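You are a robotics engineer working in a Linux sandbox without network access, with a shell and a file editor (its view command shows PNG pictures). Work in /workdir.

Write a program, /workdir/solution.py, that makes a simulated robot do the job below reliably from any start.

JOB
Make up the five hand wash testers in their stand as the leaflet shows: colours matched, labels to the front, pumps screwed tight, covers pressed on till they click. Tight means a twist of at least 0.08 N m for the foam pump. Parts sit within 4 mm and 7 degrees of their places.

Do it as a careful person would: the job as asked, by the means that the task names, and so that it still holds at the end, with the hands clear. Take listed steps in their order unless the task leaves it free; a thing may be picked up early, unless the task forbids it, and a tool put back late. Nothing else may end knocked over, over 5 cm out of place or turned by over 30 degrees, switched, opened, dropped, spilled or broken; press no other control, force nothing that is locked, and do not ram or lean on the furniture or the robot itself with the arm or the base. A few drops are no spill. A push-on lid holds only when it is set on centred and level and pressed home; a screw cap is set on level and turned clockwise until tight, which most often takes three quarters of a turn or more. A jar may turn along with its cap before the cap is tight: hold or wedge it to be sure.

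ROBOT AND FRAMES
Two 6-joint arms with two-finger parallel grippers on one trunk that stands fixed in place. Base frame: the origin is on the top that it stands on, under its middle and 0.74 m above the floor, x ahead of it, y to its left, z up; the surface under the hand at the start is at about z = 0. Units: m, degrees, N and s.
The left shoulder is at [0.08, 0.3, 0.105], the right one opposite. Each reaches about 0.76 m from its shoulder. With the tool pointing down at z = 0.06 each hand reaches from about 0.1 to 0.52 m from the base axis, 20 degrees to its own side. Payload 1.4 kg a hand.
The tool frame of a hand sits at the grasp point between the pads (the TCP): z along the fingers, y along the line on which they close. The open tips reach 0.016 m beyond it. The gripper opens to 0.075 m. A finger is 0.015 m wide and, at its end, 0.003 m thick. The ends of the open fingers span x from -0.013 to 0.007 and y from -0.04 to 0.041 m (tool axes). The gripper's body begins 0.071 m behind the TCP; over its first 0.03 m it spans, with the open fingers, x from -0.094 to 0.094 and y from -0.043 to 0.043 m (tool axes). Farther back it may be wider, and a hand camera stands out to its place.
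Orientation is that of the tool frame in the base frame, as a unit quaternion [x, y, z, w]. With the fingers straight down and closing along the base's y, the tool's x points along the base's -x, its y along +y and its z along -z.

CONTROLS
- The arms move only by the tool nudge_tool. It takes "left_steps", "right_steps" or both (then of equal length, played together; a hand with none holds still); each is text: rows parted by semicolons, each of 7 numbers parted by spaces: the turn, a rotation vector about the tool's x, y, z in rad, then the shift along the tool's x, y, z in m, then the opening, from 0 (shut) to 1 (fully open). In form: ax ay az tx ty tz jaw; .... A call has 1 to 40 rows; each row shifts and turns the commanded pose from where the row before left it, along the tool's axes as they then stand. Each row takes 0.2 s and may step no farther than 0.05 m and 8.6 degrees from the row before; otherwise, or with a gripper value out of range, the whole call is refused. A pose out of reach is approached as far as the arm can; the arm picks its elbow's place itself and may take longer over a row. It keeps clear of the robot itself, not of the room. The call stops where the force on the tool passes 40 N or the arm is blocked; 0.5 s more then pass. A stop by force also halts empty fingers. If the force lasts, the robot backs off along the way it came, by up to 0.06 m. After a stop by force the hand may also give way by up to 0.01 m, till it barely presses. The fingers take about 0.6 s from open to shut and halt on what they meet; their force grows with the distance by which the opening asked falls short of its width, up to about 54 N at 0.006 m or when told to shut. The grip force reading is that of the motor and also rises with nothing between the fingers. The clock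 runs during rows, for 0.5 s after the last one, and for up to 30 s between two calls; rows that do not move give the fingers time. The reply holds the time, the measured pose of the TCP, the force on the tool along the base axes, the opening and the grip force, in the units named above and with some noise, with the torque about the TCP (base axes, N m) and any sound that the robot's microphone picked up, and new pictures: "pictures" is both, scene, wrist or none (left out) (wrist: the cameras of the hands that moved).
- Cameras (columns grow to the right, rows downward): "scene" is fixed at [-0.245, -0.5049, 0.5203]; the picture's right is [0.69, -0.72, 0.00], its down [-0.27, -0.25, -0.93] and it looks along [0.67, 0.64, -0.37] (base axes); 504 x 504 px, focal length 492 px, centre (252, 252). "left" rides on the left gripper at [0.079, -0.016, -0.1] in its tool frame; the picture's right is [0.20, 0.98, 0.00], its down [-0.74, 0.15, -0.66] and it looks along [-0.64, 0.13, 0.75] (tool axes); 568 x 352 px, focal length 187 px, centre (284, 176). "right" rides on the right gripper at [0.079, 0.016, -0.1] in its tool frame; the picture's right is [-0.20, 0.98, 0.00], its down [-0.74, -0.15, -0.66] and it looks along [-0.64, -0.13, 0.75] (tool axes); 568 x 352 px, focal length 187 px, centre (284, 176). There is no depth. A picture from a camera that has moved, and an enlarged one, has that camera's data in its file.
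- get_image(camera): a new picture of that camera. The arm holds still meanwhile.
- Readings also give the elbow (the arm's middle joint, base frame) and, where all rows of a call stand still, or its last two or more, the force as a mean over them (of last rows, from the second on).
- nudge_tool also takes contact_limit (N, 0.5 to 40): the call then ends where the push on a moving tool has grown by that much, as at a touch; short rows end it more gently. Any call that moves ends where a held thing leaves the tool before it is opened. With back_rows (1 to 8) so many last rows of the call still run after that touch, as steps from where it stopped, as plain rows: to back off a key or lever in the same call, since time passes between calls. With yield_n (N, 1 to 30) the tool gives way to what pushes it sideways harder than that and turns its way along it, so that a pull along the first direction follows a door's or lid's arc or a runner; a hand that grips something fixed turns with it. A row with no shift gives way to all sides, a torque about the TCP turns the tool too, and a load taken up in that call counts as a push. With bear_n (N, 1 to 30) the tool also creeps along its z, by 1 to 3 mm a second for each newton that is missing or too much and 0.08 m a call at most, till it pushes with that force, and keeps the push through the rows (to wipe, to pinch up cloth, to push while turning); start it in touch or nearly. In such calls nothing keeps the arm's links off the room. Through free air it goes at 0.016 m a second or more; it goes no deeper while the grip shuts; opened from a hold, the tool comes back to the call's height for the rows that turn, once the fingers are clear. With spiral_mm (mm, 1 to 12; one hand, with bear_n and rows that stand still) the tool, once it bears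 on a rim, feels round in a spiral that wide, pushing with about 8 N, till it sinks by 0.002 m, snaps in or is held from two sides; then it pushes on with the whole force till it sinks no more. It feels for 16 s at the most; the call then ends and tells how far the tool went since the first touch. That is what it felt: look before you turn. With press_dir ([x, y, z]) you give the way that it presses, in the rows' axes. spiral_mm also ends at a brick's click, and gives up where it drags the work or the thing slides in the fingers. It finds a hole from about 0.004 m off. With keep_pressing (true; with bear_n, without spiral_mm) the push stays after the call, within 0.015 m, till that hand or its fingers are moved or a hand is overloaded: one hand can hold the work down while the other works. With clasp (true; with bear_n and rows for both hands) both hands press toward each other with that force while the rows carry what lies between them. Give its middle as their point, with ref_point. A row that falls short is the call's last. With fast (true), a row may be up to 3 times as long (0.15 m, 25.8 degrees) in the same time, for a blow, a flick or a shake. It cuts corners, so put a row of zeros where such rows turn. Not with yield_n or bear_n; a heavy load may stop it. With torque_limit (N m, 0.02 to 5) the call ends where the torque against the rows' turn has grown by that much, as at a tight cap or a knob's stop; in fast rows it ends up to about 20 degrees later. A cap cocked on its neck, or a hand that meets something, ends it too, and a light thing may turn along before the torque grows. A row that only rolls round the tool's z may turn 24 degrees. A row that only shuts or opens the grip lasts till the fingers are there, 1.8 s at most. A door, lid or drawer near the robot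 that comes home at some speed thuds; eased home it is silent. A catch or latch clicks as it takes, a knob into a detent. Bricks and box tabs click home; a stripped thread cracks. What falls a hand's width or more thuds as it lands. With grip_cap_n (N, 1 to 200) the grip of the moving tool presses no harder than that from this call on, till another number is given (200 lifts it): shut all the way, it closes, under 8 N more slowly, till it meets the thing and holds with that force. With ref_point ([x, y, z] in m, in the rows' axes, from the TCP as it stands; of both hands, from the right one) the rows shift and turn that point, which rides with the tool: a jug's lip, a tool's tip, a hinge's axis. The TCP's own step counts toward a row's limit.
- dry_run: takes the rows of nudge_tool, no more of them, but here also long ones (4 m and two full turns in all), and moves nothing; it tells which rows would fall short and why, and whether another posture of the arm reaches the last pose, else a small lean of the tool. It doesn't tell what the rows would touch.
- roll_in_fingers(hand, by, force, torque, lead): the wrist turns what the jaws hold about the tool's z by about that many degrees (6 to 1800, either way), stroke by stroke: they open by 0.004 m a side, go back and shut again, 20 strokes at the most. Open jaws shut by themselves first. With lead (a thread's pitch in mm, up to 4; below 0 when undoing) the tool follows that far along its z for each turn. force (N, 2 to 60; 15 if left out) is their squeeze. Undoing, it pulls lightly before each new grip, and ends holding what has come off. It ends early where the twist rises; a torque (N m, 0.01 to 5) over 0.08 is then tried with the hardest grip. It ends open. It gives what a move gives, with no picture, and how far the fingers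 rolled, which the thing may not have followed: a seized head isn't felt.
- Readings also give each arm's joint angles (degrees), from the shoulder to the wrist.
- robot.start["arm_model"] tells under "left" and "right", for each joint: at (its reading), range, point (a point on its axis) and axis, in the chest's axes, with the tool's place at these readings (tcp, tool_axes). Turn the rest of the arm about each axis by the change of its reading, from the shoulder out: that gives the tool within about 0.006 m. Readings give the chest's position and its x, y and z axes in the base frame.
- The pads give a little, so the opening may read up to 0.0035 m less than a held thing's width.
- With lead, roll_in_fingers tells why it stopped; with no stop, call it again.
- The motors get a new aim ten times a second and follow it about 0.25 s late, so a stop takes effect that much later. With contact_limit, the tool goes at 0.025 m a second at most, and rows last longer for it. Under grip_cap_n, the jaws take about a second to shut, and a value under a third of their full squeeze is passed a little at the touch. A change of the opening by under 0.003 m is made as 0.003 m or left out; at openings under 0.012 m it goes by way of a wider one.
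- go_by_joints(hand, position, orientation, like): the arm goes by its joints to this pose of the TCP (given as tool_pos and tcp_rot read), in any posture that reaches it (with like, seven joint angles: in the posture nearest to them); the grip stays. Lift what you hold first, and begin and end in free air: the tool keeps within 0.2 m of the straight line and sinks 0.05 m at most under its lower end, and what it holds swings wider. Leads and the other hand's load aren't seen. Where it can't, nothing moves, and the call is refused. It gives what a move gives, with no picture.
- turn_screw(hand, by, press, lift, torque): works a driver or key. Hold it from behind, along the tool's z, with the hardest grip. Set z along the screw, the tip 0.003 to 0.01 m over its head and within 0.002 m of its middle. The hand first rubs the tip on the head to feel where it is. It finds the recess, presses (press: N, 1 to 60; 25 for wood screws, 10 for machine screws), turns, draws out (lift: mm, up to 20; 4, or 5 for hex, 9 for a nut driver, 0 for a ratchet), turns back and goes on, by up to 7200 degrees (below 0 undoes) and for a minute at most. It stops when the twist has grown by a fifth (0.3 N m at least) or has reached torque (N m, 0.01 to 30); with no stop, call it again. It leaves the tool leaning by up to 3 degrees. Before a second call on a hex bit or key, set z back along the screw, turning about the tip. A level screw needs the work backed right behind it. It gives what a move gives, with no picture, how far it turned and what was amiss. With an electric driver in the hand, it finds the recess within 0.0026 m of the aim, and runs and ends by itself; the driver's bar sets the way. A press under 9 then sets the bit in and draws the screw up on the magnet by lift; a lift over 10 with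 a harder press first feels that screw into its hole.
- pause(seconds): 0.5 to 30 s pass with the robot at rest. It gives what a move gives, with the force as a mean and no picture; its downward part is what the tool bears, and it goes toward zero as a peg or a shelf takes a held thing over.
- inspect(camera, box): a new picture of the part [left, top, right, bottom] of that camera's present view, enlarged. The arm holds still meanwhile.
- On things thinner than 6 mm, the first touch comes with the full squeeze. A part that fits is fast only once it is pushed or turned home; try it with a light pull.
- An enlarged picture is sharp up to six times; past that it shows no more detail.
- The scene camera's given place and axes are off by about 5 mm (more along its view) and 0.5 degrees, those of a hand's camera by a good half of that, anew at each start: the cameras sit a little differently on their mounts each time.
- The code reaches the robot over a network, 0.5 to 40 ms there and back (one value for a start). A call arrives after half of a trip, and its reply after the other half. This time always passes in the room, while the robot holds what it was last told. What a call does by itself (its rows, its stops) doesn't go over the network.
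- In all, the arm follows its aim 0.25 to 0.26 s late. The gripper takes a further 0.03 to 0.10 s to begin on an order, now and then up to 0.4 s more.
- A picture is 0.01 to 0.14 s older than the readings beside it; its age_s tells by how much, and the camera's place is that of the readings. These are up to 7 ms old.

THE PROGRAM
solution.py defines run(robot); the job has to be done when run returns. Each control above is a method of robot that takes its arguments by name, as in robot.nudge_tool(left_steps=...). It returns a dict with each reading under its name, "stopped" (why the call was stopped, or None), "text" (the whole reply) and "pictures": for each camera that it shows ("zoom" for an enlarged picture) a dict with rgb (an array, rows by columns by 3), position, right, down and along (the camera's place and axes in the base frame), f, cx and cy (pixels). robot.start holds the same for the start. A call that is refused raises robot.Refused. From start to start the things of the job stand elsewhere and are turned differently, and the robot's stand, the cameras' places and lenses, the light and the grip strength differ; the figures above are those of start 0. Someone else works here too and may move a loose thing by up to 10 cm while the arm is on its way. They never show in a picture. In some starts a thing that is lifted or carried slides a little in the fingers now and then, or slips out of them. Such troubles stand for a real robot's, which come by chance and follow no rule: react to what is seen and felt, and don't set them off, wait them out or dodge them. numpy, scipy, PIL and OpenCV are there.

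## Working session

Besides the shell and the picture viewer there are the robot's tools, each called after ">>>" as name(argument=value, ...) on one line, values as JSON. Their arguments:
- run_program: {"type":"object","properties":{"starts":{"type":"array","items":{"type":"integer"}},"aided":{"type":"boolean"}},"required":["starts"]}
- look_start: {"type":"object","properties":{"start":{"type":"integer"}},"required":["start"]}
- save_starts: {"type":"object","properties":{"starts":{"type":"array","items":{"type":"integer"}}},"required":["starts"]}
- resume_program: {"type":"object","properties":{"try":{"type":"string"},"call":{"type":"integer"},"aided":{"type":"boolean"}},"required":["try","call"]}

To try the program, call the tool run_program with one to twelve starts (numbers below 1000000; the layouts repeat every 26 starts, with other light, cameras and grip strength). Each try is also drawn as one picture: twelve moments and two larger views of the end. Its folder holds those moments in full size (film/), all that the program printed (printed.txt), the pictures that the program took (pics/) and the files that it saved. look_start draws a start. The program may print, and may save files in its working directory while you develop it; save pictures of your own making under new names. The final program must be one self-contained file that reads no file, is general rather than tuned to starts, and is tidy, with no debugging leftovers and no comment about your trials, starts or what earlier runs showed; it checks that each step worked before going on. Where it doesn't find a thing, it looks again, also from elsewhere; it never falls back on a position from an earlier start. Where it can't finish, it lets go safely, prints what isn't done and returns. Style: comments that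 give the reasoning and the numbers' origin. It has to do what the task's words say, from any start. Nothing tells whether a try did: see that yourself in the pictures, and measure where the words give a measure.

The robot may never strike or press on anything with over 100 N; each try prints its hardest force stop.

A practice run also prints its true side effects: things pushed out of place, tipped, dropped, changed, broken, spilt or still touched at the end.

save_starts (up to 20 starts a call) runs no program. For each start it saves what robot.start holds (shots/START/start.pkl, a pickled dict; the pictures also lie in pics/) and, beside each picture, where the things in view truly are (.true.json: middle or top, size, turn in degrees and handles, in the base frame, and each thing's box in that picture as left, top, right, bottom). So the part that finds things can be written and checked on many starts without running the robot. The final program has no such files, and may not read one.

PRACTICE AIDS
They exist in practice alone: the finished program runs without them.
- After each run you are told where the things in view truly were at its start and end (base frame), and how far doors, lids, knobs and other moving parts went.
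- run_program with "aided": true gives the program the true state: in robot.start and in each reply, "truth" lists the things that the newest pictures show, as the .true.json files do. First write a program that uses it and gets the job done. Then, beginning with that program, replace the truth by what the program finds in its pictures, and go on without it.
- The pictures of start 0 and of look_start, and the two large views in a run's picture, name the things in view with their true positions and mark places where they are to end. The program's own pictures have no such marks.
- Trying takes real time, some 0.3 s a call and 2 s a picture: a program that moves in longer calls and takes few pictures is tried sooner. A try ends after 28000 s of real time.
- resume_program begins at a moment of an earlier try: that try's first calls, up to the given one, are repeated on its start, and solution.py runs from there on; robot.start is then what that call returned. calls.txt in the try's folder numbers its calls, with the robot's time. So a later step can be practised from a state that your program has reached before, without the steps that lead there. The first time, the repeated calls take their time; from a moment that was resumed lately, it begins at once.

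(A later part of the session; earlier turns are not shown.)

```bash
cd /workdir && cat src/80_plan.py
```

```text
# ---------------------------------------------------------------- planning

FAR = 0.03    # clearances over this make no difference
HOVER, APPROACH = 9 * MM, 60 * MM
SCREW_OPENING = 44 * MM
PUSHES = (12, 20, 27, 33, 38)    # N on a cover, step by step; the last stays under the robot's 40 N stop
SLIDE = 25 * MM    # room kept under a load, which may slide down in the fingers
STOPOVER = 4.0    # what a new grip is worth; a finger that passes a thing by 4 mm costs about 1.3
Carry = namedtuple("Carry", "cost arm grasp width opening")
# The robot's own parts, with the room that it keeps round them by its dry runs: 12 and 33 mm.
POLE = Thing(Shape([turned(None, (0, 67), (90, 67)), turned(None, (90, 52), (600, 52))]), np.eye(4))
ARM_BASE = Shape([block(None, (-45, 40), (-105, 105), (0, 22)), turned(None, (0, 85), (170, 85))])
# Left hand's x, y, z, heading and tilt for looking on while the other hand works; mirrored for the right.
PERCHES = list(itertools.product((0.18, 0.28, 0.38), (0.03, 0.17, 0.3), (0.27, 0.36), range(-150, 151, 30), (-30, 0, 30, 60)))


def own_side(arm, x, y, z, heading, tilt):
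    return tool_pose((x, arm.sign * y, z), arm.sign * heading * DEG, tilt * DEG)


def in_the_way(eyes, points, balls):
    """For each eye, with its set of balls: the share of the points that are behind one of them."""
    sights, centres = points - eyes[:, None], balls[..., :3] - eyes[:, None]
    lengths = np.linalg.norm(sights, axis=2)[..., None]
    along = sights @ centres.transpose(0, 2, 1) / lengths
    aside = (centres ** 2).sum(2)[:, None] - along ** 2
    return ((along > 0.025) & (along < lengths) & (aside < balls[:, None, :, 3] ** 2)).any(2).mean(1)


def clearances(balls, things):
    """For each set of balls (sets, balls, 4): how near it comes to the top and to each thing."""
    least = np.full((len(balls), 1 + len(things)), FAR)
    least[:, 0] = np.minimum((balls[..., 2] - balls[..., 3]).min(1), FAR)
    x, y, z, radius = np.ascontiguousarray(balls.reshape(-1, 4).T)
    for column, thing in zip(least.T[1:], things):
        corners, near = place(thing.frame, thing.shape.corners), np.arange(len(x))
        for values, low, high in zip((z, y, x), corners.min(0)[::-1] - FAR, corners.max(0)[::-1] + FAR):
            near = near[np.abs(values[near] - (low + high) / 2) - radius[near] < (high - low) / 2]
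        if len(near):
            local = place(inverse(thing.frame), np.c_[x[near], y[near], z[near]])
            np.minimum.at(column, near // balls.shape[1], thing.shape.distance(local) - radius[near])
    return least


def crowding(clearance, wanted):
    return ((np.maximum(wanted - clearance, 0) / wanted) ** 2).sum(-1)


class Planner:
    """Chooses arms, grasps and ways that are in reach and keep clear of things."""

    def __init__(self, world):
        self.world = world
        self.fixed = self.own = [POLE] + [Thing(ARM_BASE, pose(arm.chain.points[0] * (1, 1, 0))) for arm in world.arms]

    def fence_in(self, pictures):
        """Finds the leaflet and the walls, and presumes other goods to the right of the rack.

        Those are not searched for, so the hand keeps out of that space as far as the job lets it.
        """
        def box(x, y, height):
            return Thing(Shape([block(None, x, y, (0, height))]), np.eye(4))

        world, leaflet = self.world, Thing(LEAFLET, leaflet_place(pictures))
        # The seam lies some 5 mm before the left wall's face, and the leaflet's legs end at the back wall.
        left = wall_seam(pictures, max(thing.frame[1, 3] for thing in world.known())) / MM + 5
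        back = leaflet.frame[0, 3] / MM + 205
        self.fixed = self.own + [leaflet, box((back, 1200), (-700, 900), 900), box((-300, 1200), (left, 900), 900)]
        world.surroundings = [leaflet, box((150, 700), (-700, -470), 450)]
        if world.rack.found:
            near, right, _ = place(world.rack.frame, RACK.corners).min(0) / MM
            tray, tiles = (box((near - 100, 700), (-700, right - apart), height) for apart, height in ((50, 16), (68, 64)))
            world.surroundings += [tray, tiles]
            # Some of those goods are painted like the parts.
            world.spots = TOP[tiles.shape.distance(TOP + UP * 0.03) > 0]

    def obstacles(self, but=None):
        return self.world.known(but) + self.fixed

    def rise(self, part, frame):
        """How far a part at this frame has to go straight up to be free of what it sits in."""
        heights = np.arange(0, 0.12, 2 * MM)
        core = np.vstack([np.zeros(4), part.shape.outposts[::6] - (0, 0, 0, 2 * MM)])
        inside = clearances(carried(shifted(np.tile(frame, (len(heights), 1, 1)), heights[:, None] * UP), core),
                            self.world.known(part))[:, 1:].min(1) < 0
        return heights[inside].max(initial=0) + HOVER

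    def rate(self, arm, tools, opening, part, rise=0.0):
        """The cost of working on a part at each tool pose, with the way in and the way up; infinite if it can't be done."""
        shape, tools = tools.shape[:-2], tools.reshape(-1, 4, 4)
        cost, opening = np.full(len(tools), np.inf), np.broadcast_to(opening, shape).ravel()
        # The pads close about level, and from above.
        chosen = np.flatnonzero((np.abs(tools[:, 2, 1]) < (0.7 if part.askew else 0.3)) & (tools[:, 2, 2] < -0.25))
        tools = tools[chosen]
        q = arm.solve(np.array([tools, backed(tools, APPROACH / 3), shifted(tools, UP * rise), backed(tools, APPROACH)]))
        room = arm.chain.room(q).min(0, initial=np.inf)
        # At the start of the way in, the hand may lean a little to spare its wrist.
        reached = arm.chain.room(np.array([*q[:3], q[3] - np.eye(6)[3] * 9 * DEG])).min(0, initial=np.inf) > 2.5 * DEG
        if reached.any():
            chosen, tools, tilt = chosen[reached], tools[reached], np.arccos(-tools[reached, 2, 2].clip(-1, 1))
            balls = np.concatenate([arm.balls(each[reached], opening[chosen]) for each in q], 1)
            hard, soft = clearances(balls, self.obstacles(part)), clearances(balls, self.world.surroundings)[:, 1:]
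            # Far over on the other side, the other arm is hard to keep out of the way.
            crossing = np.maximum(-arm.sign * tools[:, 1, 3] - 0.05, 0) / 0.1
            # Swung past square, the arm has its wrist behind the pole and its elbow to the wall.
            behind = np.maximum(np.abs(q[0, reached, 0]) - 100 * DEG, 0) / (20 * DEG)
            cost[chosen] = (np.where(hard.min(1) > 0.5 * MM, 3 * crowding(hard, 12 * MM), np.inf)
                            + crowding(soft, 12 * MM) + 2 * crowding(soft + 12 * MM, 12 * MM)
                            + crowding(room[reached, None], 12 * DEG) + (tilt / (45 * DEG)) ** 2 + crossing ** 2 + behind ** 2)
            for tried in (T for each, T in part.shunned if each is arm):
                unlike = ((tools - tried)[:, :3] / (0.7, 0.7, 0.7, 0.03)) ** 2
                cost[chosen] += 2.5 * np.exp(-unlike.sum((1, 2)))
        return cost.reshape(shape)

    def rate_grasps(self, arm, part, frames, grasps, widths, spare=SPARE_OPENING):
        """Costs by frame, spin and grasp, of holding the part at each of the frames."""
        spun = frames[:, None] @ part.kind.spins
        opening = np.minimum(widths + spare, FULL_OPENING)
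        return self.rate(arm, spun[:, :, None] @ grasps, opening, part, self.rise(part, frames[0]))

    def on_free_spots(self, part, postures):
        """Frames at which a part in one of these postures can be put down well clear of other things."""
        things = self.obstacles(part) + self.world.surroundings
        spots = TOP[::7][(TOP[::7, 0] > 0.14) & (TOP[::7, 0] < 0.44) & (np.abs(TOP[::7, 1]) < 0.36)]
        balls = np.c_[spots + UP * 0.02, np.full(len(spots), part.shape.radius + 0.02)][:, None]
        crowd = crowding(clearances(balls, things)[:, 1:], FAR) + np.linalg.norm(spots - (0.28, 0, 0), axis=1)
        chosen = []
        # More places are weighed for a part that has been giving trouble.
        for _ in range(7 + min(part.moves, 8)):
            chosen.append(spots[crowd.argmin()])
            crowd[np.linalg.norm(spots - chosen[-1], axis=1) < 0.09] = np.inf
        frames = np.concatenate([shifted(postures, spot) for spot in chosen])
        room = clearances(carried(frames, part.shape.outposts), things)[:, 1:].min(1)
        return frames[room > min(12 * MM, np.median(room) - 1 * MM)]

    def stopovers(self, part):
        """Where a part can be put down for a new grip: standing, if it can stand, or with the same side up as it has fallen."""
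        proper, *lying = part.kind.rests
        postures = [] if part.kind is PUMPS else [yaws(proper, 360 if part.kind.round else 30)]
        if part.kind is PUMPS or not part.upright:
            lying += [rest @ TURN_ABOUT for rest in lying]
            postures.append(yaws(max(lying, key=lambda rest: rest[2, :3] @ part.frame[2, :3]), 30))
        if part.kind is COVERS and lean_of(part.frame) > 135 * DEG:
            postures.append([END_OVER])
        return self.on_free_spots(part, np.concatenate(postures))

    def costs(self, part, frames, spare=SPARE_OPENING):
        """By frame, arm, spin and grasp: the cost of holding the part there."""
        kind = part.kind
        return np.stack([self.rate_grasps(arm, part, frames, kind.grasps, kind.widths, spare) for arm in self.world.arms], 1)

    def detours(self, part, at_goal):
        """Stopovers, the cost of each grasp at each of them, and the cost of getting on from there."""
        frames = self.stopovers(part)
        there = self.costs(part, frames).min(2)
        if part.in_the_way:
            return frames, np.zeros(len(frames)), there.min(0)
        onward = at_goal
        for _ in range(3):
            to_go = STOPOVER + (there + part.kind.costs + onward).min((1, 2))
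            onward = np.minimum(at_goal, (there + to_go[:, None, None]).min(0))
        return frames, to_go, onward

    def carry(self, part):
        """The best way to take hold of a part so as to bring it to its goal, by stopovers if need be."""
        kind, spares = part.kind, (SPARE_OPENING, SPARE_OPENING / 2)
        # Where room is short, the fingers may come in with half of their usual spare opening.
        wide, snug = (self.costs(part, part.frame[None], spare)[0] + kind.costs for spare in spares)
        taking, onward = np.array([wide, snug + 1.5]), self.costs(part, part.goal[None])[0].min(1)
        if part.in_the_way or (taking + onward[:, None]).min() > STOPOVER:
            onward = self.detours(part, onward)[2]
        cost = taking + onward[:, None]
        o, a, s, g = np.unravel_index(cost.argmin(), cost.shape)
        return Carry(cost.min(), self.world.arms[a], kind.spins[s] @ kind.grasps[g], kind.widths[g], kind.widths[g] + spares[o])

    def destination(self, arm, onward=True):
        """Where to take the held part as it really lies in the hand: whether to its goal, and the frame there.

        The place that it came from is the last resort, and the first if it is not to go onward.
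        """
        part, grasp = arm.held, inverse(arm.held.state)[None]

        def rate(frames):
            return self.rate_grasps(arm, part, frames, grasp, arm.width)[..., 0]

        ends, cost = part.goal[None], rate(part.goal[None]) + (0 if onward and not part.in_the_way else np.inf)
        if cost.min() > STOPOVER:
            frames, to_go, _ = self.detours(part, self.costs(part, part.goal[None])[0].min(1))
            ends = np.concatenate([ends, [part.origin], frames])
            cost = np.concatenate([cost, rate(ends[1:2]) + 50 * onward, rate(frames) + np.minimum(to_go, 100)[:, None]])
        if np.isinf(cost.min()):
            # It has swung too far in the fingers to be set down flat, so it is lowered as it hangs.
            hanging = pose(R=part.frame[:3, :3]) @ pose(-part.shape.middle)
            frames = self.on_free_spots(part, yaws(shifted(hanging, -UP * place(hanging, part.shape.corners)[:, 2].min()), 30))
            ends, cost = np.concatenate([ends, frames]), np.concatenate([cost, rate(frames)])
        if np.isinf(cost.min()):
            raise Trouble(f"the {part.name} can't be put down as it lies in the hand")
        end, s = np.unravel_index(cost.argmin(), cost.shape)
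        return end == 0, ends[end] @ part.kind.spins[s]

    def sweep(self, pump):
        """The arm, and the hand's poses in the pump's frame, for the best long clockwise stroke."""
        kind, best = pump.kind, (np.inf, None, None)
        grasps = kind.spins[:, None] @ kind.grasps
        for arm in self.world.arms:
            worst = cost = self.rate(arm, pump.goal @ grasps, SCREW_OPENING, pump)
            for steps in range(1, 12):
                worst = np.maximum(worst, np.roll(cost, -steps, 0))
                s, g = np.unravel_index(worst.argmin(), worst.shape)
                stroke = grasps[(s + np.arange(steps, -1, -1)) % len(grasps), g]
                best = min(best, (worst.min() + 25 / steps, arm, stroke), key=FIRST)
        if best[1] is None:
            raise Trouble(f"no hand can turn the {pump.name}")
        return best[1:]

    def push(self, cover):
        """The arm, and the hand's pose in the cover's frame, that has the shut fingers on the middle of its top.

        Pressed off its middle, a cover tips and does not click; a tilted hand touches with a known corner.
        """
        tips = np.array([tool_pose(COVER_TOP, 0, tilt * DEG) @ pose(-TIP_CORNERS[int(tilt > 0)]) for tilt in (-30, -20, -10, 10, 20, 30)])
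        tips = (cover.kind.spins[:, None] @ tips).reshape(-1, 4, 4)
        cost = np.array([self.rate(arm, cover.goal @ tips, 0.0, cover) for arm in self.world.arms])
        if np.isinf(cost.min()):
            raise Trouble(f"no hand can press the {cover.name}")
        # The wrist is soft: its aim lies up to 30 degrees beyond it, and that too has to be within its range.
        for a, k in np.argwhere(np.isfinite(cost)):
            arm = self.world.arms[a]
            q = arm.solve(cover.goal @ tips[k])
            aim = q + PUSHES[-1] * arm.per_newton(q, place(cover.goal, COVER_TOP))
            cost[a, k] += 3 * crowding(arm.chain.room(aim[None]), 8 * DEG)
        a, k = np.unravel_index(cost.argmin(), cost.shape)
        return self.world.arms[a], tips[k]

    def hemmed_in(self, arm):
        return clearances(arm.balls(arm.q[None], arm.width), self.world.known(arm.held)).min() < 15 * MM

    def ways(self, arm, start, goal):
        """Lists of readings that lead from one set of readings to another: straight, or over two raised corners."""
        ends, corners = arm.forward(np.array([start, goal])), [start, goal]
        yield [goal]
        for height in (0.13, 0.17, 0.21, 0.25, 0.3):
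            for k, T in enumerate(ends):
                raised = arm.eased(shifted(T, UP * (height - T[2, 3])))
                if height > T[2, 3] and raised is not None:
                    corners[k] = raised
            yield corners + [goal]
            # Half way, the hand may be drawn in to pass inside what stands far out, or go higher still.
            T = arm.forward(sum(corners) / 2)
            for step in ((arm.chain.points[0] - T[:3, 3]) * (0.25, 0.25, 0), UP * 0.06):
                between = arm.eased(shifted(T, step))
                if between is not None:
                    yield [corners[0], between, corners[1], goal]
            # The wrist passes the pole best while the arm is folded as it is behind it.
            folded = max(corners, key=lambda q: abs(q[0]))
            if abs(folded[0]) > 90 * DEG:
                for swing in (45, 70):
                    yield [corners[0], np.r_[math.copysign(swing * DEG, folded[0]), folded[1:]], corners[1], goal]

    def route(self, arm, goal, also=()):
        """The way that keeps hand and load clearest of everything, and of these too; None if all ways touch something."""
        things, shunned = self.obstacles(arm.held) + list(also), self.world.surroundings + self.world.known(arm.held)

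        def judged(way):
            q = arm.rows(np.vstack([arm.q, *way]), 0.4)
            balls = below = arm.balls(q, max(arm.width, arm.opening))
            lean = 0
            if arm.held:
                frames = arm.forward(q) @ arm.held.state
                balls, below = (np.concatenate([balls, carried(shifted(frames, -UP * by), arm.held.shape.outposts)], 1)
                                for by in (0, SLIDE))
                lean = np.arccos(np.clip(frames[:, 2, 2], -1, 1)).max() * (arm.held.kind is BOTTLES)
            hard, soft = clearances(balls, things), clearances(below, shunned)
            # No way can be clearer than its own ends.
            depth = max((np.minimum(np.minimum(hard[0], hard[-1]), 0) - hard).max(), 0)
            cost = 3 * crowding(hard, 0.025).sum() + crowding(soft, 0.025).sum() / 2 + 0.1 * len(q) + (lean / (20 * DEG)) ** 2
            return cost + 1e4 * depth / FAR, depth, way

        best = min(map(judged, self.ways(arm, arm.q, goal)), key=FIRST)
        if best[1] > 1 * MM:
            # Out of a tight corner, the way by which the arm came may be the only one.
            best = min(best, *(judged(arm.trail[::-1] + way) for way in self.ways(arm, arm.trail[0], goal)), key=FIRST)
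        if best[1] > 1 * MM:
            # Where all of those touch something, the best one's corners are shaken at random to free it.
            chance, (low, high) = np.random.default_rng(0), (arm.chain.low + 3 * DEG, arm.chain.high - 3 * DEG)
            way = best[2] if len(best[2]) > 1 else list(np.linspace(arm.q, goal, 4)[1:])
            for _ in range(400):
                way, k = list(way), chance.integers(len(way) - 1)
                way[k] = np.clip(way[k] + chance.normal(size=6) * chance.choice((4, 12)) * DEG * (1, 1, 1, 2, 2, 3), low, high)
                best = min(best, judged(way), key=FIRST)
                way = best[2] if len(best[2]) > 1 else way
        return best[2] if best[1] < 3 * MM else None

    def perches(self, arm, path, part, frame):
        """The best few readings for the other arm while this one goes along a path. They are clear of it and,
        if it works on a part at some frame, have a view of that which runs across that of this hand's camera."""
        other, rows = arm.partner, arm.rows(np.vstack([arm.q, path]), 1.0)
        q = other.solve(np.array([own_side(other, *perch) for perch in PERCHES]))
        q = np.vstack([other.q, q[other.chain.room(q) > 8 * DEG]])
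        balls, swept = other.balls(q, other.width), arm.balls(rows, FULL_OPENING)
        effort = np.abs(q - other.q).max(1)
        cost = 0.4 * (effort > 0) + 0.2 * effort + 10 * crowding(clearances(balls, self.obstacles() + self.world.surroundings), FAR)
        if part:
            points, lenses = place(frame, part.shape.corners[::7]), other.forward(q) @ other.lens.state
            eyes, spot = lenses[:, :3, 3], points.mean(0)
            x, y, z = spin(lenses[:, :3, :3].transpose(0, 2, 1), spot - eyes).T
            far, sight = np.linalg.norm(spot - eyes, axis=1), unit(spot - place(arm.forward(rows[-1]), arm.lens.state[:3, 3]))
            blocked = in_the_way(eyes, points, np.concatenate([balls, np.tile(swept[-1], (len(q), 1, 1))], 1))
            others = [thing for thing in self.world.known(part) if thing is not part.base] + self.world.surroundings
            for k in np.flatnonzero(cost < 3):
                blocked[k] = max(blocked[k], hidden(eyes[k], points, others).mean())
            view = 4 * blocked + 2 * ((spot - eyes) @ sight / far) ** 2 + (far / 0.6) ** 2
            cost += np.where((np.abs(x) < 1.25 * z) & (np.abs(y) < 0.75 * z), view, 7)
        swept = swept.reshape(-1, 4)
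        for k, each in enumerate(balls):
            room = (cdist(each[:, :3], swept[:, :3]) - each[:, 3:] - swept[:, 3]).min()
            cost[k] += 8 * crowding(np.array([room]), 0.07) if room > 0.025 else np.inf
        return [q[k] for k in np.argsort(cost)[:4] if np.isfinite(cost[k])]
```

```bash
cd /workdir && cat src/85_survey.py src/90_handle.py
```

```text
# ---------------------------------------------------------------- looking round

# Left hand's x, y, z, heading and tilt; mirrored for the right. They lie above all the parts. The first four
# see the whole top between them, and turn the wrist enough to tell its joints' offsets apart.
LOOKOUTS = [(0.24, 0.24, 0.23, 0, 0), (0.35, 0.27, 0.3, -120, -30), (0.3, 0.03, 0.28, 40, -30), (0.2, 0.03, 0.3, 0, -20),
            (0.38, 0.3, 0.22, 0, 20), (0.27, 0.3, 0.25, 100, 0), (0.36, 0.08, 0.24, -90, -10), (0.3, 0.2, 0.28, -150, -10)]
PARKED = (0.21, 0.30, 0.30, 0, 40)


class Surveyor:
    """Moves the arms about to find the things."""

    def __init__(self, robot):
        self.world = World(robot)
        self.planner = Planner(self.world)
        self.belief, self.arms = self.world.belief, self.world.arms
        self.parked = {arm: arm.eased(own_side(arm, *PARKED)) for arm in self.arms}
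        self.lookouts = [(arm, arm.eased(own_side(arm, *view))) for view in LOOKOUTS for arm in self.arms]

    def shift(self, arm, choices):
        """Takes an arm round the other one to the first of these readings that it can get to."""
        for q in choices:
            way = [] if np.array_equal(q, arm.q) else self.planner.route(arm, q, arm.partner.body)
            if way:
                arm.go(way)
            if way is not None:
                return bool(way)
        raise Trouble(f"the {arm.side} arm can't get out of the way")

    def park(self, arm):
        self.shift(arm, [self.parked[arm]])

    def travel(self, arm, path, part=None, frame=None):
        """Takes an arm to the first of the readings, with the other one clear of them all and watching the part."""
        way = self.planner.route(arm, path[0]) if arm.chain.room(np.array(path)).min() > 0 else None
        if way is None:
            raise Trouble(f"the {arm.side} arm has no clear way")
        if self.shift(arm.partner, self.planner.perches(arm, way + list(path), part, frame)) and part:
            self.look(arm.partner)
        arm.go(way, then=path)

    def view_from(self, arm, q):
        """A picture from a lookout, or from where the arm has got to if its way there fails."""
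        try:
            self.travel(arm, [q])
        except Trouble as trouble:
            print(trouble)
        return self.world.shoot(arm)

    def look(self, arm, wanted=None):
        """Corrects the belief by a hand's whole picture, which also shows whether things have been moved,
        and by the other cameras' close views of a part that it is after."""
        world = self.world
        world.allow_for_touches(wanted)
        pictures = [world.shoot(arm)]
        if wanted:
            pictures += world.close_views([arm.partner, None], grown(wanted, 15 * MM))
        world.follow_up(pictures, world.fit(*pictures), wanted)
        world.read_faces(*pictures)

    def close_ups(self, arm, part):
        """Enlarged pictures of a part and of where it may get to. One camera judges distance badly, so all three are used."""
        self.world.allow_for_touches()
        near_goal = size(gap(part.frame, part.goal)[:3]) < 0.1
        frames = [part.frame, part.goal if near_goal else shifted(part.frame, -UP * SLIDE)]
        return self.world.close_views([arm, arm.partner, None], np.vstack([place(T, part.shape.corners) for T in frames]))

    def examine(self, arm, part):
        """Corrects the belief by close views of a part, and tells how much of its outline they show."""
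        pictures = self.close_ups(arm, part)
        if not pictures:
            return 0.0
        share = self.fit_in_hand(arm, pictures) if part is arm.held else share_met(self.world.fit(*pictures)[part])
        self.world.read_faces(*pictures)
        return share

    def fit_in_hand(self, arm, pictures):
        """A held part can slide along the pads and swing between them: it has, if that fits clearly better."""
        part, belief = arm.held, self.belief
        # One that is part way into something is hardly free to swing, and less of it shows.
        trust = 0.5 if self.planner.rise(part, part.frame) > HOVER else 0.8

        def trials():
            yield part.state, 0.5, 1.0
            if best[0] < 0.6:
                yield part.state, 4, 0.85
            if best[0] < 0.5:
                for frame in likeliest(part, arm.frame @ slid(part.state), pictures, self.world.known(part), 4):
                    yield inverse(arm.frame) @ frame, 4, trust

        saved, best = belief.save(), (-1, None)
        for part.state, amount, discount in trials():
            belief.doubt(part, np.array([1, 0.2, 1]) * amount, np.array([0.4, 1.6, 0.4]) * amount, arm.frame @ pose(PAD))
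            best = max(best, (discount * share_met(self.world.fit(*pictures)[part]), belief.save()), key=FIRST)
            belief.restore(saved)
        belief.restore(best[1])
        return best[0]

    def seen_on_base(self, arm, part, height, least):
        """Whether close views show a part on its base, about this high over its seat. If not, it is lost."""
        world, level = self.world, pose(UP * height)
        world.stack(part, level)
        pictures = self.close_ups(arm, part)
        saved, best = self.belief.save(), (-1, None)
        for posture in [level, *COCKED] if part.kind is PUMPS and height > THREAD / 2 else [level]:
            if best[0] < 0.65:
                world.stack(part, posture)
                best = max(best, (share_met(world.fit(*pictures)[part]), self.belief.save()), key=FIRST)
                self.belief.restore(saved)
        self.belief.restore(best[1])
        # Lower than its seat it can't be, unless the base is not where it is taken to be.
        if best[0] > least and gap(part.goal, part.frame)[2] > -5 * MM:
            world.read_faces(*pictures)
        else:
            self.belief.restore(saved)
            world.lose(part)
        return part.found

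    def first_survey(self):
        world = self.world
        first = world.robot.start["pictures"]
        pictures = [world.develop(first["scene"])]
        for arm in self.arms:
            # The fingers' outline tells where the camera sits on the hand.
            pictures.append(world.develop(first[arm.side], arm))
            self.belief.fit(pictures[-1:], arm.fingers, [])
        for arm in self.arms:
            arm.follow([arm.eased(shifted(arm.frame, (-0.02, 0, 0.09))), self.parked[arm]])
        for arm in self.arms:
            pictures += [self.view_from(arm, q) for each, q in self.lookouts[:8] if each is arm]
            # The right arm stays at its last lookout, where it hides least from the scene camera.
            if arm.side == "left":
                self.park(arm)
        pictures.append(world.shoot())
        world.find_stand(pictures[:1] + pictures[3:])
        for arm, q in self.lookouts[8:]:
            if not world.stand.found:
                pictures.append(self.view_from(arm, q))
                world.find_stand(pictures[-1:])
        if not world.stand.found:
            raise Trouble("the stand is not to be seen")
        for camera in [world.camera] + [arm.lens for arm in self.arms]:
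            world.align([picture for picture in pictures if picture.camera is camera])
        # What is plain to see comes first, so that a doubtful match can't take another part's paint.
        for least, ways in ((0.6, 1), (0.55, 2), (0.4, 2), (None, None)):
            stills = []
            for picture in pictures:
                world.recall(picture)
                world.fit(picture)
                world.read_faces(picture)
                stills.append(picture.still())
            world.count_pockets(stills)
            for part in world.parts:
                if least and not part.found:
                    world.find(part, stills, least, ways)
            if least and not world.rack.found:
                world.find_rack(stills)
            self.planner.fence_in(stills)
        return stills

    def look_round(self):
        """Looks from one place after another until no part is missing and each standing bottle's front is known."""
        world, stills = self.world, []

        def open_questions():
            return [part for part in world.parts if not part.sought
                    and (not part.found or (part.kind is BOTTLES and part.upright and part.facing < 1.5))]

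        if not open_questions():
            return
        near = open_questions()[0].frame[:3, 3]
        views = sorted(self.lookouts, key=lambda view: size(view[0].forward(view[1])[:2, 3] - near[:2]))
        for arm, q in [(None, None)] + [(arm, None) for arm in self.arms] + views:
            picture = world.shoot(arm) if q is None else self.view_from(arm, q)
            world.follow_up([picture], world.fit(picture), None)
            world.read_faces(picture)
            stills.append(picture.still())
            # The fewer the pictures, the better a match has to be.
            for part in open_questions():
                if not part.found and len(stills) > 2:
                    self.search(arm, part, stills, max(0.7 - 0.025 * len(stills), 0.4))
            if not open_questions():
                return
        for part in open_questions():
            part.sought = True

    def search(self, arm, part, stills, least):
        """Looks for a missing part in the pictures. One that was lost over its seat may well have fallen into it."""
        if part.moves and size(gap(part.frame, part.goal)[:2]) < 0.05:
            if any(self.seen_on_base(arm, part, part.kind.gates[-1, 0] * share, least) for share in (0.8, 0.2)):
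                return
        self.world.find(part, stills, least, 3 if len(stills) > 4 else 2)
        self.world.read_faces(*stills)
# ---------------------------------------------------------------- taking and putting

class Handler(Surveyor):
    """Carries parts about, and looks before and after each step."""

    def __init__(self, robot):
        super().__init__(robot)
        self.attempt = None

    def approach(self, arm, part, frame, start, work):
        """Brings the hand to the pose `start`, from where it will work at other poses on a part at this frame."""
        self.attempt = part, (arm, work[-1])
        first = arm.eased(start, 2 * DEG)
        if first is None:
            raise Trouble(f"the {arm.side} arm can't get to the {part.name}")
        self.travel(arm, [first, *arm.solve(np.array(work))], part, frame)

    def shun_attempt(self):
        """Has the planner try something else than what has just gone wrong."""
        if self.attempt:
            part, how = self.attempt
            part.shunned.append(how)
        self.attempt = None

    def move(self, part, carry):
        """Takes a part and delivers it, if there is a way."""
        if np.isfinite(carry.cost):
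            self.take(part, carry)
            self.deliver(carry.arm)
        return np.isfinite(carry.cost)

    def make_room(self, part):
        """Puts aside one of the loose parts that crowd round a part; False if there is none, or none can be taken."""
        loose = [each for each in self.world.parts if each.found and each.parent is None and each is not part
                 and not (each.kind is PUMPS and each.upright)]
        room = clearances(carried(part.frame[None], part.shape.outposts), loose)[0, 1:]
        for other in [loose[k] for k in np.argsort(room) if room[k] < FAR]:
            other.in_the_way = True
            try:
                if self.move(other, self.planner.carry(other)):
                    return True
            finally:
                other.in_the_way = False
        return False

    def take(self, part, carry):
        arm, part.origin = carry.arm, part.frame
        arm.opening, planned = carry.opening, part.frame @ carry.grasp
        self.approach(arm, part, part.frame, backed(planned, APPROACH), [planned])
        for distance in (APPROACH / 3, 0):
            self.look(arm, part)
            change = gap(planned, part.frame @ carry.grasp)
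            if not part.found or size(change[:3]) > 6 * MM or size(change[3:]) > 8 * DEG:
                self.attempt = None
                raise Trouble(f"the {part.name} is not as it was")
            arm.line(backed(part.frame @ carry.grasp, distance), 0.5)
        self.look(arm)
        arm.settle(part.frame @ carry.grasp, 1.5 * MM, PAD)
        arm.jaws(0, part.kind.squeeze)
        if arm.empty or abs(arm.width - carry.width) > 4 * MM:
            arm.jaws(carry.opening)
            self.world.lose(part)
            raise Trouble(f"the fingers did not close on the {part.name}")
        self.belief.attach(part, arm)
        arm.held, arm.sounds, arm.free_at, part.found = part, "", 0.0, True
        self.belief.doubt(part, (0.7, 1.5, 0.3), (1, 1, 3), arm.frame @ pose(PAD))
        self.lift(arm)

    def lift(self, arm):
        """Draws the held part up out of what it sits in. Looks can deceive, so it goes at least as high as it came from."""
        part = arm.held
        arm.retreat(UP * max(self.planner.rise(part, part.frame) + HOVER, arm.free_at - arm.frame[2, 3]), 0.4)
        self.examine(arm, part)

    def hold_at(self, arm, frame, height):
        """The hand's pose that has the held part at a height over the frame."""
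        return shifted(frame @ inverse(arm.held.state), UP * height)

    def deliver(self, arm, tries=4):
        """Takes the held part to its seat, or to a stopover on the way there; failing that, back."""
        part = arm.held
        for left in range(tries, -1, -1):
            home, frame = self.planner.destination(arm, onward=left > 0)
            spin, rise, in_hand = inverse(part.goal) @ frame, self.planner.rise(part, frame), part.state
            above = [self.hold_at(arm, frame, rise + more) for more in np.linspace(SLIDE, 0, 3) + HOVER]
            start = next((T for T in above if arm.chain.room(arm.solve(T)) > 2 * DEG), above[-1])
            self.approach(arm, part, frame, start, [self.hold_at(arm, frame, 0)])
            arm.free_at = arm.frame[2, 3]
            self.look(arm)
            seen = self.examine(arm, part) > 0.2
            if left and (self.has_slid(part, in_hand) or (home and not seen)):
                continue
            if not home:
                return self.put_down(arm, frame, rise)
            if all(self.pass_gate(arm, spin, *gate) for gate in part.kind.gates):
                part.fast = "snap" in arm.sounds
                self.let_go(arm, part.base)
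                return self.measure(arm, part, min(part.state[2, 3] - part.seat[2, 3], part.kind.gates[-1, 0]))
            self.shun_attempt()
            self.lift(arm)

    def has_slid(self, part, before):
        """Whether the part has moved so far in the hand that the plan for it no longer holds."""
        change = gap(pose(PAD), part.state @ inverse(before) @ pose(PAD))
        return size(change[:3]) > 4 * MM or size(change[3:]) > 5 * DEG

    def put_down(self, arm, frame, rise):
        part = arm.held
        arm.settle(self.hold_at(arm, frame, rise), 2.5 * MM)
        arm.line(self.hold_at(arm, frame, 0), 0.3, free=False)
        self.let_go(arm, None)
        part.askew &= np.allclose(frame[:, 3], part.origin[:, 3])
        self.world.lay(part, frame, 2, 4)
        self.look(arm, part)

    def pass_gate(self, arm, spin, height, tolerance, caught):
        """Lines the held part up at a height over its seat. False if it is caught higher up."""
        part, in_hand = arm.held, arm.held.state
        for attempt in range(6):
            arm.line(self.hold_at(arm, part.goal @ spin, height), 0.25, free=height == part.kind.gates[0, 0])
            seen = self.examine(arm, part) > 0.2
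            miss = gap(part.goal @ spin, part.frame)
            if miss[2] > caught or self.has_slid(part, in_hand) or not (seen or height < part.kind.gates[0, 0]):
                return False
            # The joints move in jerks of a millimetre or so: what is nearly good will do after some tries.
            if size(miss[:2]) + 0.02 * size(miss[3:]) < tolerance + attempt * 0.25 * MM:
                return True
        return size(miss[:2]) < tolerance + 2 * MM

    def let_go(self, arm, parent):
        part, arm.held = arm.held, None
        self.belief.attach(part, parent)
        arm.jaws(min(arm.width + SPARE_OPENING, FULL_OPENING))
        arm.back_off(APPROACH)

    def measure(self, arm, part, guess):
        """How high a part stands over its seat."""
        if not self.seen_on_base(arm, part, guess, 0.25):
            raise Trouble(f"the {part.name} is not in its place")
        return gap(part.goal, part.frame)[2]
```

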